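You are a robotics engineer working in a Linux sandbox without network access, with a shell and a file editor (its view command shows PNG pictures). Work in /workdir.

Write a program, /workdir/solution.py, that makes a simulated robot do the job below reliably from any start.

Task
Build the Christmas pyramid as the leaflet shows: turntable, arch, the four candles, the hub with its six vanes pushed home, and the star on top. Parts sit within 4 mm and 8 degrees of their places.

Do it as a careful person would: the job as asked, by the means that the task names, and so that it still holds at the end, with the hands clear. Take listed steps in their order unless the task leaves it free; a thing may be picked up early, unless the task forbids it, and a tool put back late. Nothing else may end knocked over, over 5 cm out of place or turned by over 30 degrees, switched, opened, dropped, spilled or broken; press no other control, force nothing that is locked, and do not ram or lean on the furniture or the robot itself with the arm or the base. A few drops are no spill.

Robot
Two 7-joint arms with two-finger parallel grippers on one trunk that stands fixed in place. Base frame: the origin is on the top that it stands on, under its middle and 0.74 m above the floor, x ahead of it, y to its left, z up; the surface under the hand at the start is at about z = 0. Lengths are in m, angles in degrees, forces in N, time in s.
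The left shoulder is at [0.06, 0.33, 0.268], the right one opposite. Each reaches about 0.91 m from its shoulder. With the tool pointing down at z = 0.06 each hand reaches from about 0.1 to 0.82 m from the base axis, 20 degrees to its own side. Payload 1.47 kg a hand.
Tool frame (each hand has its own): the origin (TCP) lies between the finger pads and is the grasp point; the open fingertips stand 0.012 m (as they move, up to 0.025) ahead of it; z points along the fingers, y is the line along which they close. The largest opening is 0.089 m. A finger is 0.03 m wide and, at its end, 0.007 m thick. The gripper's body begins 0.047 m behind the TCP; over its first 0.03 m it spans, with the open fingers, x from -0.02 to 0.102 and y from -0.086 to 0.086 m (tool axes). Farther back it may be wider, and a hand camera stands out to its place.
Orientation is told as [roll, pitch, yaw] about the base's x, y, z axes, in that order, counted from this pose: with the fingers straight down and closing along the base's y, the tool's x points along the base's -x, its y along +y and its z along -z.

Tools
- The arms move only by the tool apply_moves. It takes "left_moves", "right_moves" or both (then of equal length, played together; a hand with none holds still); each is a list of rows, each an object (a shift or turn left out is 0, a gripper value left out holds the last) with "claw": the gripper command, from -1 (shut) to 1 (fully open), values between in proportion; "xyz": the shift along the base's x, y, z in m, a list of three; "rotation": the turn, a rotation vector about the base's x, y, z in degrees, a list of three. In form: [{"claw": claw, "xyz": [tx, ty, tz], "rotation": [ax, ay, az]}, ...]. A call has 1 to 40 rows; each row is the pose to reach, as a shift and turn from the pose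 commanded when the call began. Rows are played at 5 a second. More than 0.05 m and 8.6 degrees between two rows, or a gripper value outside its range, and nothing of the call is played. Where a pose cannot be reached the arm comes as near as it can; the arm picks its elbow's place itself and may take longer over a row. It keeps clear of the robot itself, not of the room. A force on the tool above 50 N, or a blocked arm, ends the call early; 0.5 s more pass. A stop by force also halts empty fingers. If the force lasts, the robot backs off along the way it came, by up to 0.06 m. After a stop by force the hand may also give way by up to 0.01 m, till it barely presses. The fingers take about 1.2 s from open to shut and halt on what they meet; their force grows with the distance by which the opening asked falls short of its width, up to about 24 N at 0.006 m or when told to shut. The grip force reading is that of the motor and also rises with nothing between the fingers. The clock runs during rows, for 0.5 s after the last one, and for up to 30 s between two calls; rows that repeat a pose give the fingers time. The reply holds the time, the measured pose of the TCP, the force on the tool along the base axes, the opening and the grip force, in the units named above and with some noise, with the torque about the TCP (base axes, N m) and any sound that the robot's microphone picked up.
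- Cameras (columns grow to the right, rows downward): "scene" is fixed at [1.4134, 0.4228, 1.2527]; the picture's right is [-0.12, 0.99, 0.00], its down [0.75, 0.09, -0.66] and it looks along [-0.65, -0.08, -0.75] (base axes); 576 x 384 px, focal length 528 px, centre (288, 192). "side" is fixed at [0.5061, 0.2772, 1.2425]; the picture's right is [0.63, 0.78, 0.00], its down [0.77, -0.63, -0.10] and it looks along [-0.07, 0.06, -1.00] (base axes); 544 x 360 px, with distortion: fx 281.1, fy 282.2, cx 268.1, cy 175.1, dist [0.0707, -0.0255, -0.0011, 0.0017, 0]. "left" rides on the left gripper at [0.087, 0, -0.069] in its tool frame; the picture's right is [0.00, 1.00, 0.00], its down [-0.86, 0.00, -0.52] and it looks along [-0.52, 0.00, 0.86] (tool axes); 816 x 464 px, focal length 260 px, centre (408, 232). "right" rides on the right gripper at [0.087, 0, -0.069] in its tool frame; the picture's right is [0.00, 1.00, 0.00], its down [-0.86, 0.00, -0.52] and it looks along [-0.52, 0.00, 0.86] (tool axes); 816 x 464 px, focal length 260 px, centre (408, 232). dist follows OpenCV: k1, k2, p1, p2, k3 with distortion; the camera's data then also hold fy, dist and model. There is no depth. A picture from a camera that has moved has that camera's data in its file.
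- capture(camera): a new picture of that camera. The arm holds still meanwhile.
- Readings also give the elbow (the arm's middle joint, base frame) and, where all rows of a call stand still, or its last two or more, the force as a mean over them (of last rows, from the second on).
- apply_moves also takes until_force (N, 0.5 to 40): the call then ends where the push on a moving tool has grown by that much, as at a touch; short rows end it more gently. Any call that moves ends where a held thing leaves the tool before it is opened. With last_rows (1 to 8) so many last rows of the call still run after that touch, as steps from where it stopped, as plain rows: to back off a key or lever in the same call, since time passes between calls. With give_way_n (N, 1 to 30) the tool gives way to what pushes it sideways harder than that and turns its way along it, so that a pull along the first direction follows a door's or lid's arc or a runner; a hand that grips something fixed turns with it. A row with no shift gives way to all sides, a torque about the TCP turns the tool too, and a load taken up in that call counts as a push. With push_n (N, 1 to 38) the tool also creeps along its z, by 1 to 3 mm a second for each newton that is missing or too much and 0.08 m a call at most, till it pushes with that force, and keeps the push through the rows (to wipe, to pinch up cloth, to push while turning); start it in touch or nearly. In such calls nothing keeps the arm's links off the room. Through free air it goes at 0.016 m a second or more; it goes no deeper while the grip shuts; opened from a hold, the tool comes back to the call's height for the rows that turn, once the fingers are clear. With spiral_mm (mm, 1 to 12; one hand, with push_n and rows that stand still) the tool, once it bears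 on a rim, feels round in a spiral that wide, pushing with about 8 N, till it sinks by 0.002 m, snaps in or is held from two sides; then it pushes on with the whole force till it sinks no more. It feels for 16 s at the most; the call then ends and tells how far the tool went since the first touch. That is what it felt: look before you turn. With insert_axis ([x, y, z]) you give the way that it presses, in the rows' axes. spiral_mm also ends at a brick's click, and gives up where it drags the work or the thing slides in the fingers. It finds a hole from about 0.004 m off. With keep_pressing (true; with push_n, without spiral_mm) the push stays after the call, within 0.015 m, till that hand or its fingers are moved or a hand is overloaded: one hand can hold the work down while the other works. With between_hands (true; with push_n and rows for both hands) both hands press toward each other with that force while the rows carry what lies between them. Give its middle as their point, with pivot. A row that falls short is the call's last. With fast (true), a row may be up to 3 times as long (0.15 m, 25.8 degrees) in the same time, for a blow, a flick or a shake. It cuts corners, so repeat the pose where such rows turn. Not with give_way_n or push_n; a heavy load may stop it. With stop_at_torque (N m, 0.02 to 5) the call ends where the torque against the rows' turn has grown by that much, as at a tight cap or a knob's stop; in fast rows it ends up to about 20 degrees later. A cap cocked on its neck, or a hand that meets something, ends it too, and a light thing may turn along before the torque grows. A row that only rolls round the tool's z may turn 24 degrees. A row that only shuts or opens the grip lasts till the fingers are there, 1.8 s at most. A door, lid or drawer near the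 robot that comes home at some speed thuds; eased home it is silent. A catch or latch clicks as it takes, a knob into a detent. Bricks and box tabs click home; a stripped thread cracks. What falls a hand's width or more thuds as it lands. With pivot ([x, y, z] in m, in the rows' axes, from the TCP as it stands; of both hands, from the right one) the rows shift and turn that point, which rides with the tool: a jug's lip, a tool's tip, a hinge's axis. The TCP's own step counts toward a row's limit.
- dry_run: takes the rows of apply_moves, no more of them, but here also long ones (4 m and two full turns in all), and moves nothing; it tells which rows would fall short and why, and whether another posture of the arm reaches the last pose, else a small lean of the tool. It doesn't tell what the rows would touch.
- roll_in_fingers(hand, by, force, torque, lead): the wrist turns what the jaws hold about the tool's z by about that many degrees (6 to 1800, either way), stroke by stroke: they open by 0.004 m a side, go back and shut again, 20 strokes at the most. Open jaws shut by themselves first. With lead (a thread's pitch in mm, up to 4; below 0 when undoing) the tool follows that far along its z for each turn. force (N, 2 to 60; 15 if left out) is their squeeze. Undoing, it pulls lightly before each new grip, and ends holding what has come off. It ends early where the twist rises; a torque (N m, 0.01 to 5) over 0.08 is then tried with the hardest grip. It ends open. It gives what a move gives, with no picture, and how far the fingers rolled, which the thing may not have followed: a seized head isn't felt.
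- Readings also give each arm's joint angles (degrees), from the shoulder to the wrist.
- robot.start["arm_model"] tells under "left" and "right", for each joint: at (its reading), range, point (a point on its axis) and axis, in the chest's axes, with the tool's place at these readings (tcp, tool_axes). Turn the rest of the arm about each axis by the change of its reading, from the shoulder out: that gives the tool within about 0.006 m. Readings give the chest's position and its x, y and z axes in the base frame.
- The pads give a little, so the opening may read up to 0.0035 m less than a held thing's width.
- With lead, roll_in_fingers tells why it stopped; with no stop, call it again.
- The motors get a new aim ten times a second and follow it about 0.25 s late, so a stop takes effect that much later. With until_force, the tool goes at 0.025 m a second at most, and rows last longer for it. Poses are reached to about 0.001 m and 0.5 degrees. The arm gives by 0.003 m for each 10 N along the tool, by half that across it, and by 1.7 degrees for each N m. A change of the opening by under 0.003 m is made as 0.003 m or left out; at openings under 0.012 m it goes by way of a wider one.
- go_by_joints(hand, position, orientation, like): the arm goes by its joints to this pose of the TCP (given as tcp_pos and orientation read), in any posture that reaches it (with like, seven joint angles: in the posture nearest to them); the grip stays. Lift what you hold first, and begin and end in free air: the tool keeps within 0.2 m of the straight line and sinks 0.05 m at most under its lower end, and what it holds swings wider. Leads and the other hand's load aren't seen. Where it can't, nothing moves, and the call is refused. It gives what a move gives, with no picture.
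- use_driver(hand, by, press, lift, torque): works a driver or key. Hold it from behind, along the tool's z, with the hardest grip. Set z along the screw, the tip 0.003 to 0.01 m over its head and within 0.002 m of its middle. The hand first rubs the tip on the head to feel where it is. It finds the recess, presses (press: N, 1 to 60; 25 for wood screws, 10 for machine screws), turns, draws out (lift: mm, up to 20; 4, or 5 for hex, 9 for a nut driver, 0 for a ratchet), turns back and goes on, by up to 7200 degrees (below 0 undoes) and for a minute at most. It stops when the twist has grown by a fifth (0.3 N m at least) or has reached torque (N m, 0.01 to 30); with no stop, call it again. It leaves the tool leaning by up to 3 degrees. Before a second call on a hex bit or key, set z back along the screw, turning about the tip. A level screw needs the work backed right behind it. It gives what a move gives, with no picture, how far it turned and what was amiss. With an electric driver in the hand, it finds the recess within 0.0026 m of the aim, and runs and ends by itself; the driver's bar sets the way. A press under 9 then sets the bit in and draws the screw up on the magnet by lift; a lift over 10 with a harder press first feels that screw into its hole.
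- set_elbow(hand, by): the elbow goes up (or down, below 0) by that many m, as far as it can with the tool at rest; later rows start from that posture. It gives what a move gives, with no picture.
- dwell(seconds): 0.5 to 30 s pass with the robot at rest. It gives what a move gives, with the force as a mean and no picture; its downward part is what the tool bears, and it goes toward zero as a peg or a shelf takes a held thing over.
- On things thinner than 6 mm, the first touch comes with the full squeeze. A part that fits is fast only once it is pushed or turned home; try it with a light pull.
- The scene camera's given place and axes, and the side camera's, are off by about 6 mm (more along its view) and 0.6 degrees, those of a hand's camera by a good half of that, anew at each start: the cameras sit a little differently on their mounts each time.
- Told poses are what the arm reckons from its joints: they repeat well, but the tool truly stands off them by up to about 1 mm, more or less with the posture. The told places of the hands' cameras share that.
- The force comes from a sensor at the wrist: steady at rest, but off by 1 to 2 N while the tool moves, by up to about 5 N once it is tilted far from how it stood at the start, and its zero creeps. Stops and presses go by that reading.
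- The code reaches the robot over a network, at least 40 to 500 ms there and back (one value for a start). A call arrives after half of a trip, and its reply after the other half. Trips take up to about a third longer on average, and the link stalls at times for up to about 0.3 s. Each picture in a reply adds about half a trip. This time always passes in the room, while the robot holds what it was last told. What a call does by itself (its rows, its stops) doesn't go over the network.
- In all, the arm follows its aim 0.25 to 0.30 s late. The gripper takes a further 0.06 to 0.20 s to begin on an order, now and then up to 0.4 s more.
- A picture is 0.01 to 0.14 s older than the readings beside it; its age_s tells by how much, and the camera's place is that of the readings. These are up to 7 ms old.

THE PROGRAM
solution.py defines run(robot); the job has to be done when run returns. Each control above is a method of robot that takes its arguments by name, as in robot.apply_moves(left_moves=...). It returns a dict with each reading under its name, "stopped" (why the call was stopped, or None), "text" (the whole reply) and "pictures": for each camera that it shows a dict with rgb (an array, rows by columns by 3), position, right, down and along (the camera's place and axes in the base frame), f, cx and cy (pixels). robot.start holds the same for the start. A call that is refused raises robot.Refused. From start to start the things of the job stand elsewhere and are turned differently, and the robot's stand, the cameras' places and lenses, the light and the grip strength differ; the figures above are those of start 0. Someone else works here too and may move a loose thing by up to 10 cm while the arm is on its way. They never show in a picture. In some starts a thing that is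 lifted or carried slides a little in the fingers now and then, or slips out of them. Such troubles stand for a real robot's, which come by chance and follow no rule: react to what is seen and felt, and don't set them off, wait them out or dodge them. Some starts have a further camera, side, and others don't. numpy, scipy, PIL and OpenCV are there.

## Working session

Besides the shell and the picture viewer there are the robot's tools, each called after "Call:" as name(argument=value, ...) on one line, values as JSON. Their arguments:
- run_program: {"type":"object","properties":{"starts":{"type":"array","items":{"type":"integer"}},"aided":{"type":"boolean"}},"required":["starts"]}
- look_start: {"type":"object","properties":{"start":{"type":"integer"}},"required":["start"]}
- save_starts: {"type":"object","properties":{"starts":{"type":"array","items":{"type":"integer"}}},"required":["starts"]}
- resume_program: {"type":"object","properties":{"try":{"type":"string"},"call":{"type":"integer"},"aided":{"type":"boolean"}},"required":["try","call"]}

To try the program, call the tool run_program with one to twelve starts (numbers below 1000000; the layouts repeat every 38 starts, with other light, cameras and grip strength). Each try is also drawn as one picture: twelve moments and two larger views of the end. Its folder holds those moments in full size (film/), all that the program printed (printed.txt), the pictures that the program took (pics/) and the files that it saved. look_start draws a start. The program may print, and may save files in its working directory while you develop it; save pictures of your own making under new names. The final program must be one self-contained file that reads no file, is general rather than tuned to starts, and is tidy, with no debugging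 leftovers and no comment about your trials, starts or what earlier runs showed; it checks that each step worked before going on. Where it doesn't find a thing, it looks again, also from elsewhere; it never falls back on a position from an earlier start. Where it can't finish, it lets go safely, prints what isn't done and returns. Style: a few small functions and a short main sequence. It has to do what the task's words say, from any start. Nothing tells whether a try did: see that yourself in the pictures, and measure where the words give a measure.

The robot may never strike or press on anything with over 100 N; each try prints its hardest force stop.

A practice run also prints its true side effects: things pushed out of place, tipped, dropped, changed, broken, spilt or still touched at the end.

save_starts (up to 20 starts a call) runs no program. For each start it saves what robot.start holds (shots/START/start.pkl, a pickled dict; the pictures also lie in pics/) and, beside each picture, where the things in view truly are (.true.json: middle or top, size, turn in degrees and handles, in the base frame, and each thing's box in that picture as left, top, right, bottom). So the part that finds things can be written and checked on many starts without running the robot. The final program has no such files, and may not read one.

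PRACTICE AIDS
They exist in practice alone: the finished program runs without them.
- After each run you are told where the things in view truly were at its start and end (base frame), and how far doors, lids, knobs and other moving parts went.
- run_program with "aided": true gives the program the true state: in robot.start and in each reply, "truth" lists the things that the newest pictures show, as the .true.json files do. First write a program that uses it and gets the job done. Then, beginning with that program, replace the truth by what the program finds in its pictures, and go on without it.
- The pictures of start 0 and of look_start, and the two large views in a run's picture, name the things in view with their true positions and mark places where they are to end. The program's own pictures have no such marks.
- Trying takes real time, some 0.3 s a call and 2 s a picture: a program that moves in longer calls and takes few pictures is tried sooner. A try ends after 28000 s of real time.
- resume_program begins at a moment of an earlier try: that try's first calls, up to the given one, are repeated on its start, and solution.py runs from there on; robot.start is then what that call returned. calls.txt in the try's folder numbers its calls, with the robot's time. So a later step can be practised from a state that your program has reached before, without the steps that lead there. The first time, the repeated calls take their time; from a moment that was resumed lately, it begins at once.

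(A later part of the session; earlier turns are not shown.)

```bash
cd /workdir; cat src/5*.py
```

```text
# ---------------------------------------------------------------- knowing where the things are

SURVEY = {"left": [(450, 400, -10), (480, 340, -100), (330, 250, -170), (470, 330, -260)],
          "right": [(400, 40, 100), (300, -80, 140), (320, -30, -160)]}
TALLEST, NOWHERE = 270, -9999
SEEN = 0.3

# How far a fit may shift and turn a thing on the table, in its seat or in the fingers, and a camera.
FLAT, SLIDE, TUMBLE = (3, 3, 0.1, 0.01, 0.01, 3), (2, 2, 0.7, 0.2, 0.2, 2), (3, 3, 3, 4, 4, 4)
PLAY, SINK, SLIP = (0.4, 0.4, 0.4, 1.5, 1.5, 2), (0.4, 0.4, 3, 1.5, 1.5, 2), (1, 0.15, 0.7, 0.5, 2, 0.8)
OWN_CAMERA, OTHER_CAMERA = (0.1, 0.1, 0.1, 0.05, 0.05, 0.05), (2, 2, 2, 0.3, 0.3, 0.3)


def settle(frame, candidates, score):
    """Gives the frame the best of the candidate poses; the score may also refine them."""
    scored = []
    for frame.local in candidates:
        scored.append((score(), len(scored), frame.local))
    frame.local = max(scored)[2]
    return max(scored)[0]


def flattened(spot):
    """Sets a spot flat on the table."""
    spot.local = shift(*spot.local[:2, 3]) @ turn(z=yaw_of(spot.local))
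    return spot


def is_lost(thing):
    return thing.pose[2, 3] < NOWHERE / 2


def is_home(T):
    """Whether a part with this pose in its socket is all the way in."""
    return norm(T[:3, 3]) < 2.5 and tilt_of(T) < 6


class Cell:
    """The robot and the things around it. A thing's parent is its spot on the table, a socket or a grip."""

    def __init__(self, robot):
        loose = {shape: Frame(parent=Frame(shift(z=NOWHERE)), shape=shape) for shape in LOOKS}
        self.homes, self.seats = (
            {shape: [Frame(place, loose[holder]) for place in places] for shape, (holder, places) in sockets.items()}
            for sockets in (HOMES, SEATS))
        housed = [Frame(parent=home, shape=shape) for shape, homes in self.homes.items() for home in homes]
        self.things, self.base = [Frame(shape=TRUNK), *loose.values(), *housed], loose[BASE]
        self.robot, self.attempts = robot, Counter()
        self.hands = self.left, self.right = Hand(self, "left", -35), Hand(self, "right", -10)

    def riders(self, frame):
        return [thing for thing in self.things if thing.rides_on(frame)]

    def carrier(self, part):
        return next((hand for hand in self.hands if hand.held is part), None)

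    def open_to(self, part, sockets):
        """The socket that the part is halfway into, or else the empty ones."""
        return [s for s in sockets if part.rides_on(s)] or [s for s in sockets if not self.riders(s)]

    def sockets_for(self, part):
        sockets = self.homes.get(part.shape, []) + self.seats[part.shape]
        return [socket for socket in sockets if self.riders(socket) in ([], self.riders(part))]

    def to_do(self, shape):
        return [part for part in self.things if part.shape is shape and part.parent not in self.seats[shape]]

    @property
    def loose(self):
        """The things that stand on the table by themselves."""
        return [thing for thing in self.things[1:] if len(thing.chain) == 2]

    @property
    def unknown_height(self):
        """The things that are lost may stand anywhere up to this height."""
        return min(TALLEST, max(is_lost(thing) * (2 * thing.shape.radius + LOW) for thing in self.things))

    def lose(self, thing):
        """Takes the thing out of the scene till it is found again, and notes only where to look first."""
        thing.parent, thing.local = Frame(shift(*thing.pose[:2, 3], NOWHERE)), np.eye(4)

    def distance(self, points, carrier=None):
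        """Each point's distance from the table, the walls and all things but those that the carrier has."""
        gaps = np.minimum(points[:, 2], (points @ WALLS[:, :3].T + WALLS[:, 3]).min(1))
        for thing in self.things:
            if not thing.rides_on(carrier):
                local = apply(inv(thing.pose), points)
                near = norm(local - thing.shape.centre, axis=1) < thing.shape.radius + 90
                gaps[near] = np.minimum(gaps[near], thing.shape.distance(local[near]))
        return gaps

    def survey(self):
        """Looks over the table from above, calibrates the cameras and finds the things."""
        views = []
        for hand in self.hands:
            views += hand.calibrate([hand.look(), *self.views_from((hand, *place) for place in SURVEY[hand.name])])
        self.table = table_outline(views)
        for thing in self.loose:
            self.search(thing, views, upright=True)

    def views_from(self, places):
        """Views from those of the places that can be reached high above all things."""
        for hand, x, y, yaw in places:
            with contextlib.suppress(NoWay):
                hand.other.park()
                hand.go(shift(x, y, TALLEST + 50) @ turn(z=yaw) @ DOWN, margin=25, width=OPEN)
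                hand.jaws(OPEN)
                yield hand.look()

    def views_around(self, thing):
        """Views of the thing's last known place from all sides, and then of the whole table."""
        site = thing.pose[:2, 3]
        way = {hand: site - hand.linkage.points[0, :2] for hand in self.hands if not hand.held}
        hands = sorted(way, key=lambda hand: norm(way[hand]))
        yaws = lambda hand: bearing_of(way[hand]) + np.arange(45, 360, 90)
        near = [(hand, *(site - 60 * turn(z=yaw)[:2, 0]), yaw) for hand in hands for yaw in yaws(hand)]
        far = [(hand, x, y, yaw + flip) for flip in (0, 180) for hand in hands for x, y, yaw in SURVEY[hand.name]]
        return self.views_from(near + far)

    def standing(self, thing, views, scene):
        """Puts the thing, with all that it carries, where it may stand on the table."""
        group, shape, spot = self.riders(thing), thing.shape, Frame()
        step, period = np.clip(shape.radius / 30, 2, 6), LOOKS[shape][0]
        match = lambda: scan(views, group, self.things, spot, (2 * step, 2 * step, 0, 0, 0, period / 24), 0.75 * step)
        for thing.local in [shift(z=height) for height in ((0, 12) if shape in KINDS else (0,))]:
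            thing.parent = spot = Frame()
            if places := guesses(views, scene, self.table, shape, thing.local):
                settle(spot, places, match)
                scan(views, group, self.things, spot, (shape.radius / 2, 0, 0, 0, 0, 0))
                fit(views, group, self.things, {spot: FLAT})
                turned = [spot.local @ turn(z=yaw) for yaw in range(0, 360, period)]
                settle(spot, turned, lambda: support(views, group, self.things))
                yield

    def socketed(self, part, views):
        """Puts the part in each socket that it may be in."""
        group, kind = self.riders(part), KINDS[part.shape]
        spins = [shift(z=kind.depth / 2) @ turn(z=spin) for spin in range(0, 360, kind.seat_turn)]
        spans = 0, 0, kind.depth / 2, 0, 0, kind.seat_turn % 180 / 2
        for part.parent in self.sockets_for(part):
            settle(part, spins, lambda: scan(views, group, self.things, part, spans))
            scan(views, group, self.things, part, (0, 0, kind.depth, 6, 4, 0), 2)
            fit(views, group, self.things, {part: PLAY})
            if not is_home(part.local):
                part.attach(Frame(parent=part.parent))
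            yield

    def lying(self, part, views):
        """Puts the part in each place where it may have fallen, and flat on what is below if that fits as well."""
        group, sockets = self.riders(part), self.sockets_for(part)
        room = lambda T: self.distance(apply(T, part.shape.points), part)
        for guess in fallen_guesses(views, self.table, part.shape):
            part.parent = spot = Frame(shift(*apply(guess, [part.shape.centre])[0]))
            part.local = inv(spot.pose) @ guess
            fit(views, group, self.things, {spot: TUMBLE})
            best, askew = evidence(views, group, self.things).sum(), part.pose
            flats = [shift(z=height) @ rested(askew, part.shape) for height in LEVELS]
            part.local = inv(flattened(spot).pose) @ max(flats, key=lambda T: room(T).min() > -2)
            scan(views, group, self.things, spot, (12, 12, 0, 0, 0, 4))
            fit(views, group, self.things, {spot: FLAT})
            if evidence(views, group, self.things).sum() < 0.9 * best:
                part.local = inv(spot.pose) @ askew
            part.attach(next((socket for socket in sockets if is_home(inv(socket.pose) @ part.pose)), spot))
            gaps = room(shift(z=3) @ part.pose)
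            if -12 < gaps.min() < 8 and np.percentile(gaps, 30) > -1:
                yield

    def align(self, views):
        """Makes the views agree with one another on the things that are known."""
        known = [thing for thing in self.loose if not is_lost(thing)]
        for view in views:
            view.camera.local = view.tool @ view.mount
        freedom = {view.camera: OTHER_CAMERA for view in views} | {flattened(thing.parent): FLAT for thing in known}
        fit(views, [rider for thing in known for rider in self.riders(thing)], self.things, freedom)

    def find(self, thing, views, upright):
        """Places a lost thing where the views show it best. Tells if they do."""
        self.align(views)
        scene, found = [other for other in self.things if not is_lost(other)], [(0, 0, thing.parent, thing.local)]
        placings = self.standing(thing, views, scene) if thing.shape in LOOKS else ()
        needed = SEEN
        if thing.shape in KINDS and not upright:
            views = [unexplained(view, scene, self.table, thing.shape) for view in views]
            needed += 0.6 / len(views)
            placings = itertools.chain(placings, self.socketed(thing, views), self.lying(thing, views))
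        for _ in placings:
            scores = evidence(views, self.riders(thing), self.things)
            print('      maybe', apply(thing.pose, [thing.shape.centre])[0], round(tilt_of(thing.pose)), len(scores), round(scores.mean(), 2)) if not upright and scores.mean() > .15 else 0  # DEV
            found.append((scores.sum() - needed * max(len(scores), 40), len(found), thing.parent, thing.local))
        merit, _, thing.parent, thing.local = max(found)
        print('find', NAMES[thing.shape], thing.pose[:3, 3], round(yaw_of(thing.pose), 1), round(merit), len(views))  # DEV
        if not upright: report(self, views, [thing])  # DEV
        return merit > 0

    def search(self, thing, views=(), upright=False):
        """Finds a lost thing in the views, or in more of them from elsewhere. Returns the views."""
        views, more = list(views), self.views_around(thing)
        while not (views and self.find(thing, views, upright)):
            if not (fresh := list(itertools.islice(more, 4))):
                raise Hopeless(f"the {NAMES[thing.shape]} is not to be seen")
            views += fresh
        return views

    def watch(self, hand, goal):
        """Brings the other hand's camera to the side of the held part, clear of its way to the goal."""
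        foot, other = hand.held.pose[:3, 3], hand.other
        beside = [hand.posture, hand.linkage.inverse(goal, hand.posture)[0][0]]
        options = []
        for heading, dip in itertools.product(yaw_of(hand.tool.pose @ turn(z=90)) + np.arange(0, 360, 30), (20, 40)):
            tool = looking(foot, 290, heading, dip)
            eye = (tool @ CAMERA)[:3, 3]
            hidden = any(thing.hides(eye, foot[None]) for thing in self.things if thing is not hand.held)
            cost, posture = other.plan([tool], beside=beside)
            askew = abs(unit(foot - eye) @ np.cross(hand.tool.pose[:3, 1], UP))
            options.append((cost + 150 * hidden + 150 * askew + dip, len(options), posture))
        for cost, _, posture in sorted(options)[:3]:
            print('   watch', round(min(cost, 9999)), _)  # DEV
            with contextlib.suppress(NoWay):
                return np.isinf(cost) or other.travel(posture)

    def track(self, views, things, freedom, searches):
        """Fits the things to the views; each of the searches, {frame: spans}, is kept if it fits better."""
        fit(views, things, self.things, freedom)
        for frame, spans in searches.items():
            moved = [thing for thing in things if thing.rides_on(frame)]
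            before, kept = evidence(views, moved, self.things).sum(), [each.local for each in freedom]
            scan(views, moved, self.things, frame, spans)
            fit(views, things, self.things, freedom)
            if evidence(views, moved, self.things).sum() < 1.08 * before + 4:
                for each, local in zip(freedom, kept):
                    each.local = local

    def check(self, hands, thing, also=(), freedom=(), searches=()):
        """Looks at a thing and at what it stands on, and corrects their poses. Returns the views."""
        views = [hand.look() for hand in hands]
        *carried, root = thing.stack
        spot, on_table = root.parent, root in self.loose
        if on_table:
            flattened(spot)
        freedom = {spot: SLIDE if on_table else OTHER_CAMERA[:3] + PLAY[3:], **dict.fromkeys(carried, PLAY),
                   **dict(zip((view.camera for view in views), (OWN_CAMERA, OTHER_CAMERA))), **dict(freedom)}
        things = list(dict.fromkeys([*thing.stack, *self.riders(thing), *also]))
        self.track(views, things, freedom, {spot: (6, 6, 0, 0, 0, 4), **dict(searches)})
        report(self, views, [*thing.stack, *also])  # DEV
        for each in (root, thing):
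            if support(views, [each], self.things) < 0.7 * SEEN:
                raise Missing(each)
        return views

    def glance(self, views, things):
        """Notices if one of the things, though in plain view, is not there."""
        for thing in things:
            if len(evidence(views, [thing], self.things)) > 80:
                kept = thing.local
                scan(views, [thing], self.things, thing, (4, 4, 0, 0, 0, 0))
                shown, thing.local = support(views, [thing], self.things), kept
                print('      glance', NAMES[thing.shape], round(shown, 2)) if shown < .4 else 0  # DEV
                if shown < SEEN / 2:
                    raise Missing(thing)
```

```bash
cd /workdir; cat src/6*.py
```

```text
# ---------------------------------------------------------------- handling the parts

PITCHES = range(0, 121, 10)
NUDGES = [(0, 0), (0, 0), (0.9, 0), (-0.9, 0), (0, 0.9), (0, -0.9), (1.8, 0), (-1.8, 0), (0, 1.8), (0, -1.8)]

# pad: where the fingers hold, in the tool's frame; tool: the tool in the part's frame;
# shallow: from 0, with the middle of the pads, to 1, with their very tips.
Grasp = namedtuple("Grasp", "grip pad tool shallow")


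def grasp_of(grip, yaw, pitch=0, shallow=0, corner=0):
    pad = shift(12 * shallow * corner, 0, 10 + shallow * (tip_ahead(grip.width) - 11.2))
    return Grasp(grip, pad, shift(*grip.at) @ turn(z=yaw) @ turn(y=pitch) @ DOWN @ inv(pad), shallow)


def free_grasps(cell, part, grip, pitch):
    """From each side, the deepest grasp that keeps the gripper clear of what lies round the part."""
    balls = gripper_balls(grip.opening)
    for yaw, leaning in itertools.product(grip.yaws, {pitch, -pitch}):
        for shallow, corner in [(0, 0), *itertools.product((0.4, 0.7, 0.85, 1), (0, -1, 1))]:
            grasp = grasp_of(grip, yaw, leaning, shallow, corner)
            if (cell.distance(apply(level(part.pose) @ grasp.tool, balls[:, :3]), part) > balls[:, 3] + 0.5).all():
                yield grasp
                break


def facing(frame):
    """The bearing of the frame's z axis."""
    return bearing_of(frame.pose[:, 2])


def raised(place, height):
    """The pose of a part at that place once it is drawn so far out of its socket, or off the table."""
    return level(place.pose) @ shift(z=height) if place.holder else shift(z=height) @ level(place.pose)


def pick_run(part, grasp):
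    return [raised(part, height) @ grasp.tool for height in (60, 30, 3 * grasp.shallow)]


def place_run(place, shape, tool):
    return raised(place, KINDS[shape].depth + 25) @ tool, place.pose @ tool, place.pose @ tool @ shift(z=-45)


def seatings(seats, shape):
    return [Frame(turn(z=spin), seat) for seat in seats for spin in range(0, 360, KINDS[shape].seat_turn)]


def choose(cell, part, places, hands):
    """The hand and the grasp that serve best to take the part and to bring it to one of the places, if any do."""
    options, known = [(np.inf, 0, None, None, None)], {}

    def cost(hand, grip, run, margin=0):
        key = hand, grip, (np.round(run[1], 2) + 0).tobytes()
        if key not in known:
            known[key] = hand.plan(run, margin, width=grip.opening, beside=hand.other.waiting)[0]
        return known[key]

    grips = KINDS[part.shape].grips
    for awkward, spare, pitch in sorted((p + 45 * i, i, p) for i in range(len(grips)) for p in PITCHES):
        for hand, grasp in itertools.product(hands, free_grasps(cell, part, grips[spare], pitch)):
            attempt = part, hand, grasp.tool.tobytes()
            total = awkward + 150 * grasp.shallow + 8 * abs(grasp.pad[0, 3]) + 30 * cell.attempts[attempt] ** 2
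            if (total := total + cost(hand, grasp.grip, pick_run(part, grasp))) < min(options)[0]:
                total += min(cost(hand, grasp.grip, place_run(place, part.shape, grasp.tool), 4) for place in places)
                options.append((total, len(options), attempt, hand, grasp))
        if min(options)[0] < 150:
            break
    _, _, attempt, hand, grasp = min(options)
    print('choose', NAMES[part.shape].replace(' ', ''), hand.name, round(min(options)[0]), 'pitch', round(tilt_of(grasp.tool @ DOWN)), 'grip', grips.index(grasp.grip), 'pad', grasp.pad[[0, 2], 3], len(known)) if hand else print('nothing suits')  # DEV
    cell.attempts[attempt] += 1
    return hand, grasp


def take(hand, part, grasp):
    """Shuts the fingers on the part, which from then on rides with the tool."""
    hand.jaws(0)
    if abs(hand.width - grasp.grip.width) > 2.5 + 2 * grasp.shallow:
        hand.jaws(grasp.grip.opening)
        hand.move(shift(z=40) @ hand.tool.pose)
        raise Missing(part, "did not come between the fingers")
    hand.held, hand.opening = part, grasp.grip.opening
    hand.origin, hand.grip.local = Frame(part.local, part.parent), grasp.pad
    part.attach(hand.grip)


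def let_go(hand, onto, retreat=45):
    part, hand.held, hand.anchored = hand.held, None, None
    part.attach(onto)
    hand.jaws(hand.opening)
    hand.move(hand.tool.pose @ shift(z=-retreat))


def pick(cell, hand, part, grasp):
    """Approaches the part by sight, grips it and lifts it."""
    holder, tool = part.holder, lambda height: raised(part, height) @ grasp.tool
    play, lean = ({part: (0.1, 0.1, 0.1, 2, 1, 0)}, {part: (0, 0, 0, 6, 4, 0)}) if holder else ({}, {})
    hand.other.park()
    hand.jaws(grasp.grip.opening)
    hand.go(*pick_run(part, grasp))
    cell.glance(cell.check([hand], part, freedom=play, searches=lean), cell.loose)
    hand.move(tool(25))
    cell.check([hand], part, freedom=play, searches=lean)
    hand.move(tool(-3 * grasp.shallow), step=2.5 - 1.5 * grasp.shallow, force=5 - 2 * grasp.shallow)
    if norm((tool(0) - hand.tool.pose)[:3, 3]) > 3 + 2 * grasp.shallow:
        hand.move(tool(40))
        raise Trouble(f"the hand did not get to the {NAMES[part.shape]}")
    unloaded = hand.load
    take(hand, part, grasp)
    askew = part.local @ grasp.tool @ grasp.pad
    part.local = pose(askew[:3, 3] * (1, 0, 1), turn_of(askew) * (0, 1, 0)) @ inv(grasp.tool @ grasp.pad)
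    if hand.move(raised(hand.origin, KINDS[part.shape].depth + 25), force=10) or holder and hand.load > unloaded + 1:
        raise Trouble(f"the {NAMES[part.shape]} sticks where it is")


def carry(hand, places):
    """Brings the held part to above the handiest of the places, and returns that."""
    run = lambda place: place_run(place, hand.held.shape, inv(hand.held.pose) @ hand.tool.pose)
    hand.other.park()
    best = min(places, key=lambda place: hand.plan(run(place), width=hand.opening)[0])
    hand.go(*run(best), width=hand.opening)
    return best


def insert(cell, hand, seat):
    """Lines the held part up with its seat by sight and feels it in."""
    part, kind = hand.held, KINDS[hand.held.shape]
    offset = lambda: (inv(seat.pose) @ part.pose)[:3, 3]
    hover = kind.depth + 5
    for nudge in NUDGES:
        for _ in range(3):
            cell.check([hand, hand.other], seat.holder, [part], {hand.grip: SLIP}, {hand.grip: (8, 0, 18, 0, 12, 0)})
            off = norm(offset() - (0, 0, hover))
            print('   off', offset(), turn_of(inv(seat.pose) @ part.pose), 'slip', hand.grip.local[:3, 3], turn_of(hand.grip.local))  # DEV
            hand.move(seat.pose @ shift(*nudge, hover))
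            if off < 3:
                break
        for force in (kind.push, 1.7 * kind.push):
            hand.move(seat.pose @ shift(*nudge, -force / 2), step=1, force=force)
            print('   height', offset())  # DEV
            if not 2.2 < offset()[2] < kind.depth - 0.5:
                break
        hover = min(offset()[2], kind.depth) + 5
        if offset()[2] < 4 or hand.move(seat.pose @ shift(*nudge, hover), step=3):
            return
    raise Trouble(f"the {NAMES[part.shape]} does not go in")


def release(cell, hand, seat):
    """Lets go of the part, backs away and looks whether it sits in its seat."""
    part = hand.held
    let_go(hand, seat)
    part.local = np.eye(4)
    cell.check([hand, hand.other], part, freedom={part: SINK}, searches={part: (0, 0, 20, 0, 0, 0)})
    print('   seated', part.local[:3, 3], turn_of(part.local))  # DEV
    if not is_home(part.local):
        raise Missing(part)


def set_down(hand, places):
    """Lowers the held part at one of the places till it meets something, and lets go."""
    place = carry(hand, places)
    hand.move(raised(place, -12), step=1.5, force=4)
    let_go(hand, place.parent)


def put_back(hand):
    if hand.anchored:
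        let_go(hand, hand.origin.parent)
    else:
        set_down(hand, [hand.origin])


def clearings(cell, part):
    """Places in the open for the part as it lies, where the left hand can lean over it from its top."""
    lying = turn(z=-facing(part)) @ pose(turn=turn_of(part.pose)) @ shift(*-part.shape.centre)
    lying[2, 3] += 8 - apply(lying, part.shape.points)[:, 2].min()
    room, options = part.shape.radius + 25, []
    for x, y in itertools.product(*(np.arange(c.min(), c.max(), 40) for c in cell.table.T)):
        around = np.vstack([ring(r, 10, x, y) for r in (room / 2, room)])
        if inset(cell.table, (x, y)) > room and cell.distance(around, part).min() > 9:
            for spot in (shift(x, y) @ turn(z=heading) for heading in range(0, 360, 45)):
                leaning = [spot @ shift(50, 0, z) @ turn(y=50) @ DOWN for z in (90, 45)]
                cost, _ = cell.left.plan(leaning, width=60, beside=cell.right.waiting)
                options.append((cost, len(options), Frame(lying, Frame(spot))))
    return [place for _, _, place in sorted(options)[:10]]


def drag(cell, part):
    """Presses shut fingers on a part that lies too close to something, and draws it away."""
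    points, options = apply(part.pose, part.shape.points), []
    room = lambda places: cell.distance(places, part).sum() - 1e4 * (inset(cell.table, places).min() < 15)
    footprint = points * (1, 1, 0) + (0, 0, 9)
    way = shift(*max(ring(30, 0), key=lambda way: sum(room(footprint + share * way) for share in (0.2, 1, 1.5))))
    middle = min(part.shape.inner, key=lambda point: norm(point - part.shape.inner.mean(0)))
    spot = lambda: shift(*apply(part.pose, [middle])[0, :2], points[:, 2].max() + 5)
    for hand, yaw, pitch in itertools.product(cell.hands, ANY, (0, 20)):
        tool = turn(z=yaw) @ turn(y=pitch) @ DOWN @ shift(z=-tip_ahead(0))
        run = shift(z=50) @ spot() @ tool, spot() @ tool, way @ spot() @ tool
        options.append((hand.plan(run, width=0, beside=hand.other.parked)[0] + pitch, len(options), hand, tool, run))
    _, _, hand, tool, run = min(options)
    hand.other.park()
    hand.jaws(0)
    hand.go(*run)
    cell.check([hand], part)
    hand.move(spot() @ tool)
    if hand.move(shift(z=-points[:, 2].max() - 8) @ spot() @ tool, step=1, force=3):
        hand.move(way @ hand.tool.pose, step=3, force=3, pressing=True)
    hand.move(shift(z=50) @ hand.tool.pose, force=10)


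def lay_out(cell, part):
    """Moves a part that can't be brought to its seat from where it is."""
    places = clearings(cell, part)
    free_hub(cell)
    hand, grasp = choose(cell, part, places, cell.hands) if places else (None, None)
    if hand:
        pick(cell, hand, part, grasp)
        set_down(hand, places)
    elif part in cell.loose:
        drag(cell, part)
    raise Missing(part, "could not be taken from where it was")


def install(cell, part, seats, hands):
    """Brings the part into one of the seats."""
    print('=====', NAMES[part.shape])  # DEV
    cell.attempts[part] += 1
    places = seatings(cell.open_to(part, seats), part.shape)
    if not (hand := cell.carrier(part)):
        hand, grasp = choose(cell, part, places, hands)
        pick(cell, hand, part, grasp) if hand else lay_out(cell, part)
    place = carry(hand, places)
    seat = place.parent
    seat.local = seat.local @ place.local
    if not hand.other.anchored:
        cell.watch(hand, seat.pose @ inv(part.pose) @ hand.tool.pose)
    insert(cell, hand, seat)
    release(cell, hand, seat)


# ---------------------------------------------------------------- the vanes

# How far the hand on the hub is turned from the slot, to leave room for a vane that is gripped so.
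Stance = namedtuple("Stance", "aside grip pitches")
FOR_RACKED, FOR_FALLEN = Stance(150, KINDS[VANE].grips[0], (0, 20, -20)), Stance(210, KINDS[VANE].grips[1], (65, -65))
HUB_GRASP = grasp_of(KINDS[HUB].grips[0], 0)


def hub_hold(hub, yaw):
    """The tool pose that holds the hub by its top edge."""
    return shift(*hub.pose[:3, 3]) @ turn(z=yaw) @ shift(z=43) @ DOWN


def choose_bearing(cell, slot, stance):
    """The side from which the left hand gets at the slot best while the right one holds the hub."""
    hub, (aside, grip, pitches) = slot.holder, stance
    kept, costs = hub.local, {}
    for bearing in range(-15, 91, 5):
        hub.local = hub.local @ turn(z=bearing - facing(slot))
        holds = [hub_hold(hub, bearing + aside - stroke) for stroke in (0, 30, 60)]
        holding, posture = cell.right.plan(holds, width=HUB_GRASP.grip.opening, beside=cell.left.parked)
        pushing = lambda tool: cell.left.plan(place_run(slot, VANE, tool), width=grip.opening, beside=posture)[0]
        costs[bearing] = holding + min(pushing(grasp_of(grip, yaw, pitch).tool) + 4 * abs(pitch)
                                       for yaw in grip.yaws for pitch in pitches)
    hub.local = kept
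    print({b: round(min(c, 9999)) for b, c in costs.items() if b % 15 == 0})  # DEV
    return min(costs, key=costs.get)


def turn_hub(cell, slot, bearing, stance):
    """The right hand takes a new hold of the hub and turns it by up to one slot toward the bearing."""
    hand, hub = cell.right, slot.holder
    lead = 60 * max(0, (lag(slot, bearing) - 10) // 60)
    hold = lambda: hub_hold(hub, facing(slot) + lead + stance.aside)
    if hand.anchored:
        let_go(hand, hand.origin.parent, retreat=22)
        hand.move(shift(z=22) @ hold())
    else:
        hand.jaws(HUB_GRASP.grip.opening)
        hand.go(shift(z=30) @ hold(), hold(), hub_hold(hub, bearing + stance.aside))
    cell.check([hand], hub, freedom={hub: (2, 2, 1, 1.5, 1.5, 3)}, searches={hub: (4, 4, 0, 0, 0, 30)})
    hand.move(shift(z=12) @ hold())
    hand.move(hold(), step=1.5, force=4)
    take(hand, hub, HUB_GRASP)
    hand.anchored = stance
    hand.move(level(hub.pose) @ turn(z=bearing - facing(slot) - lead))


def lag(slot, bearing):
    """How far the hub has yet to turn for the slot to face the bearing."""
    return (bearing + 10 - facing(slot)) % 360 - 10


def offer_slot(cell, slots, stance):
    """The right hand turns one of the slots to the left hand, and keeps hold of the hub."""
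    cell.left.park()
    if cell.right.anchored is stance:
        bearing = yaw_of(cell.right.tool.pose @ DOWN) - stance.aside
    else:
        free_hub(cell)
        bearing = choose_bearing(cell, slots[0], stance)
    slot = min(slots, key=lambda slot: lag(slot, bearing))
    for _ in SLOTS:
        turn_hub(cell, slot, bearing, stance)
        if lag(slot, bearing) < 10:
            return slot
    raise Trouble("the hub does not turn")


def free_hub(cell):
    if cell.right.anchored:
        put_back(cell.right)


def fit_vane(cell, vane):
    """The left hand pushes the vane into the hub while the right one holds that."""
    fallen = vane in cell.loose and tilt_of(vane.pose) > 30
    fallen |= cell.left.held is vane and cell.left.opening != FOR_RACKED.grip.opening
    slot = offer_slot(cell, cell.open_to(vane, cell.seats[VANE]), FOR_FALLEN if fallen else FOR_RACKED)
    install(cell, vane, [slot], [cell.left])


# ---------------------------------------------------------------- the job

MISHAPS = 16  # so many are made good before the robot gives up


def build(cell):
    """Takes those steps of the leaflet that are still to be taken, and looks the pyramid over."""
    trouble_with = lambda part: (not cell.carrier(part), is_lost(part), cell.attempts[part] // 2 + (part in cell.loose))
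    for shape, seats in cell.seats.items():
        while parts := cell.to_do(shape):
            if is_lost(part := min(parts, key=trouble_with)):
                raise Missing(part, "is still missing")
            if shape is VANE:
                fit_vane(cell, part)
            else:
                install(cell, part, seats, cell.hands)
        free_hub(cell)
    cell.glance(list(itertools.islice(cell.views_around(cell.base), 3)), cell.riders(cell.base))


def recover(cell):
    """Finds what has been lost. If nothing has, what a hand could not get on with is put back."""
    lost = any(map(is_lost, cell.things))
    for hand in cell.hands:
        if hand.anchored or hand.held and not lost:
            put_back(hand)
    for thing in filter(is_lost, cell.things):
        try:
            cell.glance(cell.search(thing), cell.loose)
        except Hopeless:
            may_hide_among_its_like = thing.shape in HOMES and not all(map(is_lost, cell.to_do(thing.shape)))
            if not may_hide_among_its_like:
                raise


def persevere(cell):
    for _ in range(MISHAPS):
        try:
            recover(cell)
            return build(cell)
        except Trouble as trouble:
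            print(f"Trying again, as {trouble}.")
            if isinstance(trouble, Missing):
                cell.lose(trouble.thing)
    raise Hopeless("too many things went wrong")


def give_up(cell, reason):
    """Sets down what the hands hold, where it came from or else right below, and tells what is left."""
    for hand in cell.hands:
        with contextlib.suppress(Trouble):
            if hand.held:
                put_back(hand)
        with contextlib.suppress(Trouble):
            if hand.held:
                hand.move(shift(z=-hand.tool.pose[2, 3]) @ hand.held.pose, step=8, force=3)
                let_go(hand, Frame())
    left = ", ".join(NAMES[part.shape] for shape in SEATS for part in cell.to_do(shape))
    print(f"Not done, as {reason}. Not in place: {left or 'nothing that was seen'}.")


def run(robot):
    cell = Cell(robot)
    try:
        cell.survey()
        persevere(cell)
        print("The pyramid is built.")
    except (Hopeless, robot.Refused) as reason:
        give_up(cell, reason)
    for hand in cell.hands:
        with contextlib.suppress(Trouble):
            hand.park()
```

```bash
cd /workdir; cat dev/tail.py dev/mk.sh dev/surv.py dev/sum.sh dev/st.sh; ls runs/038_start388; cat runs/038_start388/calls.txt
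```

```text
# ======== development tail: records every call; can replay the first calls of an earlier try
import re, pickle, time, sys, contextlib, traceback, os
class Recorder:
    def __init__(s, robot, replay=None, upto=0):
        s.robot, s.Refused, s.log, s.t0 = robot, getattr(robot, 'Refused', Exception), [], time.time()
        s.file = open('calls.pkl', 'wb') if robot is not None else None
        s.old = []
        if replay:
            with open(replay, 'rb') as f:
                try:
                    while True: s.old.append(pickle.load(f))
                except EOFError: pass
        s.start = s.old.pop(0) if replay else robot.start
        s.upto, s.n, s.truth = upto, 0, s.start.get('truth', [])
        s.save(s.start)
    def save(s, x):
        if s.file: pickle.dump(x, s.file); s.file.flush()
    def __getattr__(s, name):
        def call(**kw):
            t = time.time()
            if s.n < s.upto:
                was, okw, rep = s.old.pop(0)
                if was != name: raise SystemExit(f'replay differs at {s.n}: {was} / {name}')
            elif s.robot is None: raise SystemExit('end of replay')
            else:
                try: rep = getattr(s.robot, name)(**kw)
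                except s.Refused as e: rep = str(e)
            s.save((name, kw, rep))
            if isinstance(rep, str):
                print('   REFUSED', name, rep); raise s.Refused(rep)
            s.n += 1; s.truth = rep.get('truth', s.truth)
            h = kw.get('hand') or kw.get('camera') or ('left' if 'left_moves' in kw else 'right')
            head = f'   [{s.n} {time.time() - s.t0:.0f}s/{time.time() - t:.1f}] {name[:7]} {h}'
            if name == 'capture': print(head)
            else:
                extra = [l for l in rep['text'].split('\n') if not l.startswith(('left_', 'right_', 'time_s', 'chest', 'left joints', 'right joints'))]
                print(head, f"t={rep['time_s']}", (np.array(rep[h + '_tcp_pos']) * 1000).round(1), rep[h + '_orientation'], 'F', rep[h + '_force'], 'w', round(rep[h + '_width'] * 1000, 1),
                      np.round(rep[h + '_joint angles']).astype(int) if name[0] == 'g' else '', re.sub('(hardest press|force stops|stops so far)[^|]*', '', ' | '.join(extra))[:160])
            return rep
        return call
def report(cell, views, things):
    out = []
    for t in things:
        near = [np.array(x['centre']) * 1000 for x in cell.robot.truth if x['name'].endswith(NAMES[t.shape])]
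        c = apply(t.pose, [t.shape.centre])[0]
        e = min((c - n for n in near), key=norm).round(1) if near else ''
        out.append(f"{NAMES[t.shape]} {support(views, [t], cell.things):.2f} {t.pose[:3, 3].round(1)} y{yaw_of(t.pose):.1f} t{tilt_of(t.pose):.1f} e{e}")
    print('   see', ' | '.join(out))
    if os.environ.get('DRAW', '1') == '1':
        ims = []
        for v in views:
            im = cv2.resize(np.asarray(v.picture['rgb']), None, fx=2, fy=2, interpolation=cv2.INTER_CUBIC)
            for _, t, p, n in outlines([v], things, cell.things):
                for q in (v.project(apply(t.pose, p)) + .5) * 2 - .5:
                    cv2.circle(im, (int(q[0] * 16), int(q[1] * 16)), 8, (0, 255, 255), -1, cv2.LINE_AA, 4)
            ims.append(im)
        cv2.imwrite(f'fit_{cell.robot.n:03d}.jpg', np.vstack(ims)[..., ::-1], [cv2.IMWRITE_JPEG_QUALITY, 85])
DROP = {}
ONLY = ()
plain_carry, dropped = carry, []
def carry(hand, places):
    cell = hand.cell; part = hand.held; name = NAMES[part.shape]
    if sum(p.shape is part.shape for p in dropped) < DROP.get(name, 0) and part not in dropped:
        dropped.append(part)
        rng = np.random.default_rng(int(abs(cell.robot.start['pictures']['left']['rgb'].sum())) + len(dropped))
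        def travel(goal):
            del hand.travel
            stops = [hand.posture, *hand.route(goal, [])]
            ends = np.cumsum([np.abs(b - a).max() for a, b in zip(stops, stops[1:])]); at = max(0, rng.uniform(-.25, .35)) * ends[-1]
            i = np.searchsorted(ends, at); share = (ends[i] - at) / np.abs(stops[i + 1] - stops[i]).max()
            for p in [*stops[1:i + 1], share * stops[i] + (1 - share) * stops[i + 1]] if at else (): hand.travel(p)
            print('DROP', name, part.pose[:3, 3])
            cell.robot.apply_moves(**{hand.name + '_moves': [{'claw': 2 * (hand.width + 14) / OPEN - 1}]}); hand.command('apply_moves', **{hand.name + '_moves': [{'claw': -1}]})
            hand.travel(goal)
        hand.travel = travel
    return plain_carry(hand, places)
if DROP: MISHAPS = 30
plain_to_do = Cell.to_do
Cell.to_do = lambda cell, shape: [p for p in plain_to_do(cell, shape) if not ONLY or NAMES[shape] in ONLY and cell.attempts[p] < 7]
np.set_printoptions(precision=2, suppress=True, linewidth=200)
REPLAY = (None, 0)
plain_run = run
def run(robot):
    global DROP, ONLY
    if DROP == 'mixed':
        start = Recorder(None, *REPLAY).start if REPLAY[0] else robot.start
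        if int(start['left_joint angles'][0] * 10) % 2: DROP, ONLY = {'vane': 4}, tuple(NAMES.values())
        else: DROP, ONLY = dict(turntable=1, arch=1, candle=2, hub=1, star=1), ('turntable', 'arch', 'candle', 'hub', 'star')
    with open('log.txt', 'w', buffering=1) as f, contextlib.redirect_stdout(f):
        try: plain_run(Recorder(robot, *REPLAY))
        except Exception: traceback.print_exc(file=f)
#!/bin/bash
# [DROP=dict] [ONLY=tuple] mk.sh [run calls]: development build, optionally fast-forwarding through the first calls of a recorded try
cd /workdir
cat src/[1-6]*.py dev/tail.py > solution.py
cat src/[1-6]*.py > tmp/lib.py
if [ -n "$1" ]; then sed -i "s#^REPLAY = .*#REPLAY = ('/workdir/runs/$1/calls.pkl', $2)#" solution.py; fi
if [ -n "$DROP" ]; then sed -i "s#^DROP = .*#DROP = $DROP#" solution.py; fi
if [ -n "$ONLY" ]; then sed -i "s#^ONLY = .*#ONLY = $ONLY#" solution.py; fi
python -m py_compile solution.py
# surv.py lib run...: the survey of recorded tries, against the truth
import sys,io,contextlib,importlib,time,pickle; sys.path.insert(0,'/workdir/dev'); sys.path.insert(0,'/workdir/tmp')
lib=importlib.import_module(sys.argv[1]); import numpy as np; lib.report=lambda *a:0
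for run in sys.argv[2:]:
    with open(f'/workdir/runs/{run}/calls.pkl','rb') as f:
        start=pickle.load(f); caps=[]; T={}
        for t in start['truth']: T.setdefault(t['name'],t)
        while len(caps)<9:
            c=pickle.load(f)
            if isinstance(c[2],str): continue
            for t in c[2].get('truth',[]): T.setdefault(t['name'],t)
            if c[0]=='capture': caps.append(c)
    G=[]
    class R: pass
    R.start=start; cell=lib.Cell(R); views=[]
    for hand in cell.hands:
        own=[lib.View(c[2]['pictures'][hand.name],lib.CAMERA) for c in caps if c[1]['camera']==hand.name]
        for v in own: v.robot_parts=[lib.Frame(v.tool,shape=p.shape) for p in (hand.fingers,hand.housing)]
        views+=hand.calibrate(own); G.append(np.log(hand.gains)[::2].round(2))
    cell.table=lib.table_outline(views); out=[]; t0=time.time()
    for thing in cell.loose:
        with contextlib.redirect_stdout(io.StringIO()): cell.find(thing,views,True)
    for thing in cell.loose:
        n=lib.NAMES[thing.shape]; t=[v for k,v in T.items() if k.endswith(n)]
        if t: out.append(f"{n[-5:]} {np.linalg.norm((lib.apply(thing.pose,[thing.shape.centre])[0]-np.array(t[0]['centre'])*1000)[:2]):.1f}/{lib.support(views,[thing],cell.things):.2f}")
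    print(run[4:],*G,*out,f'{time.time()-t0:.0f}s',flush=True)
#!/bin/bash
# sum.sh NNN: short account of each try of that run
cd /workdir
for d in runs/$1_*; do
OMP_NUM_THREADS=1 python dev/ev.py $(basename $d) | cut -c1-150 | grep -v "${2:-XXX}" | head -12
grep -E "^(=====|Trying|Not done|The pyr|DROP|   height|   REF|[A-Za-z<>_.]*(Error|Trouble))" $d/log.txt | sed -E 's/^   height \[ *[^ ]+ +[^ ]+ +([^ ]+) *\]/\1/; s/^===== (..).*/|\1/; s/^   REFUSED.*/REF/; s/^Trying again, as the /!/; s/ is not where it was/ gone/; s/([0-9])\.([0-9])[0-9]/\1.\2/g' | tr '\n' ' ' | cut -c1-1100; echo
grep 'leant' $d/log.txt | cut -c1-200 | head -3
done
#!/bin/bash
# st.sh run: the story of a try without the routine lines
grep -vE "^   \[|^   see|^      maybe|^   watch|^   off|^\{" /workdir/runs/$1/log.txt | tail -n +9 | cut -c1-${2:-130} | uniq | awk '{ if (!($0 in seen) || $0 ~ /^(=====|DROP)/ && prev !~ /^Trying again, as no grasp/) print; seen[$0]=1; prev=$0 }'
calls.pkl
calls.txt
film
film.png
log.txt
pics
printed.txt
solution.py
1 0.1 s capture
2 3.0 s go_by_joints
3 4.3 s go_by_joints
4 4.4 s capture
5 6.7 s go_by_joints
6 6.8 s capture
7 9.1 s go_by_joints
8 9.2 s capture
9 11.8 s go_by_joints
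10 11.9 s capture
11 12.5 s capture
12 14.9 s go_by_joints
13 21.4 s go_by_joints
14 21.4 s capture
15 23.2 s go_by_joints
16 23.3 s capture
17 25.3 s go_by_joints
18 25.4 s capture
```

```bash
cd /workdir; cat runs/038_start388/log.txt | cut -c1-220; ls -la --time-style=full-iso runs/038_start388 runs/038_start387 | cut -c20-; OMP_NUM_THREADS=1 /usr/bin/time -v python dev/surv.py lib 038_start388 2>&1 | egrep "start|Maximum res|User time|Elapsed|Error|error"
```

```text
   [1 3s/2.6] capture left
   [2 6s/3.3] go_by_j right t=3.0 [ 370.5 -384.6  390.3] [-0.2, -0.2, -70.0] F [0.1, -0.1, 0.1] w 89.0 [  -8  -30   -1  118   -1   92 -119] 
   [3 8s/1.7] go_by_j left t=4.3 [450.1 399.7 319.7] [0.1, 0.3, -10.1] F [0.0, 0.1, -0.1] w 89.0 [-71 -27  49 117  20  82 142] 
   [4 9s/1.6] capture left
   [5 12s/2.6] go_by_j left t=6.7 [479.8 340.  319.8] [0.0, -0.1, -100.0] F [0.1, 0.2, -0.2] w 89.0 [ -2 -12   0 114   0  77  79] 
   [6 14s/2.2] capture left
   [7 17s/2.3] go_by_j left t=9.1 [330.  250.1 320.3] [0.2, 0.0, -170.0] F [-0.1, 0.0, 0.3] w 89.0 [-19 -44  24 135  16  87   8] 
   [8 18s/1.5] capture left
   [9 21s/2.5] go_by_j left t=11.8 [470.4 330.1 319.9] [0.2, 0.2, 100.1] F [-0.1, -0.2, 0.0] w 89.0 [ -2 -13   2 116   1  78 -80] 
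   [10 23s/2.0] capture left
   [11 25s/2.3] capture right
   [12 28s/2.4] go_by_j left t=14.9 [317.7 510.2 391. ] [-0.1, 0.0, 134.6] F [0.1, -0.2, 0.1] w 89.0 [-33 -30  -1 118  -1  92 -80] 
   [13 34s/6.5] go_by_j right t=21.4 [400.   40.4 319.7] [0.2, 0.2, 99.9] F [0.1, -0.1, 0.1] w 89.0 [ 38   5  10  96  -1  79 128] 
   [14 37s/2.5] capture right
   [15 39s/2.0] go_by_j right t=23.2 [299.7 -80.4 319.5] [0.0, 0.0, 140.2] F [0.0, -0.1, 0.3] w 89.0 [ 45 -26   1 127   0  79  85] 
   [16 41s/1.9] capture right
   [17 44s/2.6] go_by_j right t=25.3 [319.9 -29.9 319.6] [-0.2, -0.1, -160.0] F [0.1, -0.1, 0.1] w 89.0 [ 49 -16   0 118   0  78  29] 
   [18 46s/2.1] capture right
find base [400.39 237.69   0.17] -135.1 1612 9
find leaflet [401.45 662.74   0.58] 44.6 1450 9
find vane rack [634.16 385.84   0.03] 39.7 915 9
find candle block [480.3  478.91  -0.16] 46.0 953 9
find parts board [194.35 113.71  -0.07] 41.3 1252 9
find turntable [169.64 -54.46   0.04] -49.5 495 9


t agent      4096 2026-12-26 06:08:00.708466295 +0000 .
t agent      4096 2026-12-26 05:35:22.280383691 +0000 ..
t agent 152883004 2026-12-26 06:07:18.695186563 +0000 calls.pkl
t agent      9197 1970-01-01 00:00:00.000000000 +0000 calls.txt
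t agent      4096 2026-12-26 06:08:00.656466292 +0000 film
t agent   1599896 1970-01-01 00:00:00.000000000 +0000 film.png
t agent    167114 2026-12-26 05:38:41.084392077 +0000 fit_021.jpg
t agent    167114 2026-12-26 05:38:48.368392384 +0000 fit_023.jpg
t agent    324359 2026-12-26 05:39:31.188394190 +0000 fit_031.jpg
t agent    323452 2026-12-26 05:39:40.700394591 +0000 fit_034.jpg
t agent    324410 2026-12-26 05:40:05.952395656 +0000 fit_040.jpg
t agent    126411 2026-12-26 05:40:21.516396313 +0000 fit_045.jpg
t agent    129459 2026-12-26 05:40:27.210680540 +0000 fit_047.jpg
t agent    317347 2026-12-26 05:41:04.992398146 +0000 fit_056.jpg
t agent    316294 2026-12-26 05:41:13.172398491 +0000 fit_059.jpg
t agent    314118 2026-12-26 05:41:43.728399780 +0000 fit_065.jpg
t agent    142798 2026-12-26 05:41:58.141584649 +0000 fit_070.jpg
t agent    139073 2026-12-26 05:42:03.754306913 +0000 fit_072.jpg
t agent    318805 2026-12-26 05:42:35.332401957 +0000 fit_080.jpg
t agent    317289 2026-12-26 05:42:43.748402312 +0000 fit_083.jpg
t agent    320788 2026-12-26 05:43:02.396403098 +0000 fit_089.jpg
t agent    138515 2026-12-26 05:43:12.789177311 +0000 fit_093.jpg
t agent    133209 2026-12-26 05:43:17.242322306 +0000 fit_095.jpg
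t agent    310646 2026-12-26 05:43:52.248405201 +0000 fit_103.jpg
t agent    309437 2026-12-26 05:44:01.304405583 +0000 fit_106.jpg
t agent    315150 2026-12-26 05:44:22.084406459 +0000 fit_112.jpg
t agent    140620 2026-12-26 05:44:34.304406975 +0000 fit_116.jpg
t agent    131728 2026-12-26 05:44:38.566236193 +0000 fit_118.jpg
t agent    320599 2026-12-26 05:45:11.368408538 +0000 fit_127.jpg
t agent    318816 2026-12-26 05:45:20.816408937 +0000 fit_130.jpg
t agent    321114 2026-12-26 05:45:41.920409827 +0000 fit_136.jpg
t agent    129593 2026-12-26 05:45:56.155427250 +0000 fit_141.jpg
t agent    129291 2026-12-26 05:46:02.000410674 +0000 fit_143.jpg
t agent    319432 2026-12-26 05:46:37.728412181 +0000 fit_153.jpg
t agent    311637 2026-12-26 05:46:47.472412592 +0000 fit_156.jpg
t agent    317545 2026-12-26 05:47:08.916413496 +0000 fit_162.jpg
t agent    117434 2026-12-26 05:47:23.027102985 +0000 fit_168.jpg
t agent    115071 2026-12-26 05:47:28.383956846 +0000 fit_170.jpg
t agent    353774 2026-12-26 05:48:02.980415776 +0000 fit_178.jpg
t agent    352022 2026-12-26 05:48:11.748416146 +0000 fit_181.jpg
t agent    350463 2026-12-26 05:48:37.160417218 +0000 fit_187.jpg
t agent    176139 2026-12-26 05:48:50.265333823 +0000 fit_192.jpg
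t agent    130819 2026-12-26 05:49:10.259452443 +0000 fit_199.jpg
t agent    128688 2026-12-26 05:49:17.886584639 +0000 fit_201.jpg
t agent    304283 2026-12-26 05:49:51.292420345 +0000 fit_208.jpg
t agent    308409 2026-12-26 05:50:01.728420785 +0000 fit_211.jpg
t agent    304595 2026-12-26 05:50:31.532422042 +0000 fit_217.jpg
t agent    190476 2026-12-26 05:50:54.324423003 +0000 fit_223.jpg
t agent    138192 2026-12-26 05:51:19.908873846 +0000 fit_229.jpg
t agent    138387 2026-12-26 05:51:29.679282744 +0000 fit_231.jpg
t agent    303999 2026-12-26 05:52:10.864426232 +0000 fit_238.jpg
t agent    308385 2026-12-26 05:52:23.360426759 +0000 fit_241.jpg
t agent    304492 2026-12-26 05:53:01.588428371 +0000 fit_247.jpg
t agent    190759 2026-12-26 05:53:23.897128589 +0000 fit_253.jpg
t agent    137771 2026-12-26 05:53:58.836430786 +0000 fit_260.jpg
t agent    138548 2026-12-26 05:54:09.656431242 +0000 fit_262.jpg
t agent    308606 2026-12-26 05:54:48.684432888 +0000 fit_269.jpg
t agent    306778 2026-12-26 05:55:00.784433399 +0000 fit_272.jpg
t agent    302795 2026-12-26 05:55:39.572435035 +0000 fit_278.jpg
t agent    191001 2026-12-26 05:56:03.965226189 +0000 fit_284.jpg
t agent    131419 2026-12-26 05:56:38.810440862 +0000 fit_290.jpg
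t agent    129238 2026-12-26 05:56:51.924438086 +0000 fit_292.jpg
t agent    304719 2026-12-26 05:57:44.616440309 +0000 fit_299.jpg
t agent    309086 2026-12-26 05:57:57.044440833 +0000 fit_302.jpg
t agent    302779 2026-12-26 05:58:35.864442470 +0000 fit_308.jpg
t agent    190917 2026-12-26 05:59:01.244443541 +0000 fit_314.jpg
t agent    139389 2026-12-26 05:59:38.381312961 +0000 fit_321.jpg
t agent    139360 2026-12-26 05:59:49.608445581 +0000 fit_323.jpg
t agent    307574 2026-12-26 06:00:41.876447785 +0000 fit_330.jpg
t agent    309176 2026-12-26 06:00:56.116448386 +0000 fit_333.jpg
t agent    305088 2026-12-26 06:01:41.704450309 +0000 fit_339.jpg
t agent    189519 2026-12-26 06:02:09.285640016 +0000 fit_345.jpg
t agent    137399 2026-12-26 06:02:56.650831584 +0000 fit_352.jpg
t agent    137961 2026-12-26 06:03:10.756454065 +0000 fit_354.jpg
t agent    306576 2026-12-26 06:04:09.272456533 +0000 fit_362.jpg
t agent    313922 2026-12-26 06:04:23.812457146 +0000 fit_365.jpg
t agent    304775 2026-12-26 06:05:09.676459081 +0000 fit_371.jpg
t agent    116281 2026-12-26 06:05:31.912853936 +0000 fit_378.jpg
t agent    113532 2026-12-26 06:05:37.149322922 +0000 fit_380.jpg
t agent    329750 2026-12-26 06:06:10.460461644 +0000 fit_388.jpg
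t agent    326140 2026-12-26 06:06:22.748462163 +0000 fit_391.jpg
t agent    326774 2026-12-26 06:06:49.948463310 +0000 fit_397.jpg
t agent     54146 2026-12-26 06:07:18.695186563 +0000 log.txt
t agent     12288 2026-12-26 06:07:15.799392572 +0000 pics
t agent         0 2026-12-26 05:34:07.465950536 +0000 printed.txt
t agent     83633 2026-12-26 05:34:06.926759980 +0000 solution.py



t agent     4096 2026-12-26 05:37:00.400387830 +0000 .
t agent     4096 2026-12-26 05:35:22.280383691 +0000 ..
t agent 13814558 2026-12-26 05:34:53.744382488 +0000 calls.pkl
t agent      352 1970-01-01 00:00:00.000000000 +0000 calls.txt
t agent     4096 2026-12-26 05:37:00.140387819 +0000 film
t agent  1220904 1970-01-01 00:00:00.000000000 +0000 film.png
t agent     1748 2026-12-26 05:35:39.488384417 +0000 log.txt
t agent     4096 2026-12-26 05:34:53.731538707 +0000 pics
t agent        0 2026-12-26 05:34:07.711183091 +0000 printed.txt
t agent    83633 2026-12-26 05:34:07.185581795 +0000 solution.py
```

```bash
cd /workdir; for d in runs/038_*; do echo $d $(stat -c '%w | %y' $d/log.txt | sed 's/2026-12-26//g; s/\.[0-9]* +0000//g'); done; cat /sys/fs/cgroup/memory.events 2>/dev/null; cat /sys/fs/cgroup/memory.peak 2>/dev/null; cat /sys/fs/cgroup/memory.max 2>/dev/null; df -h /workdir /tmp; du -sh runs
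```

```text
runs/038_start381 05:34:36 | 06:06:52
runs/038_start383 05:34:36 | 06:05:04
runs/038_start384 05:34:03 | 06:12:08
runs/038_start385 05:35:18 | 06:05:49
runs/038_start386 05:34:03 | 06:06:51
runs/038_start387 05:34:07 | 06:07:18
runs/038_start388 05:34:08 | 05:35:39
runs/038_start389 05:35:24 | 06:04:15
runs/038_start405 05:34:38 | 06:05:32
runs/038_start406 05:35:16 | 06:08:21
runs/038_start407 05:34:41 | 06:04:06
runs/038_start409 05:35:20 | 06:04:47
Filesystem      Size  Used Avail Use% Mounted on
/dev/vda        252G   18G   64G  22% /
/dev/vda        252G   18G   64G  22% /
16G	runs
```

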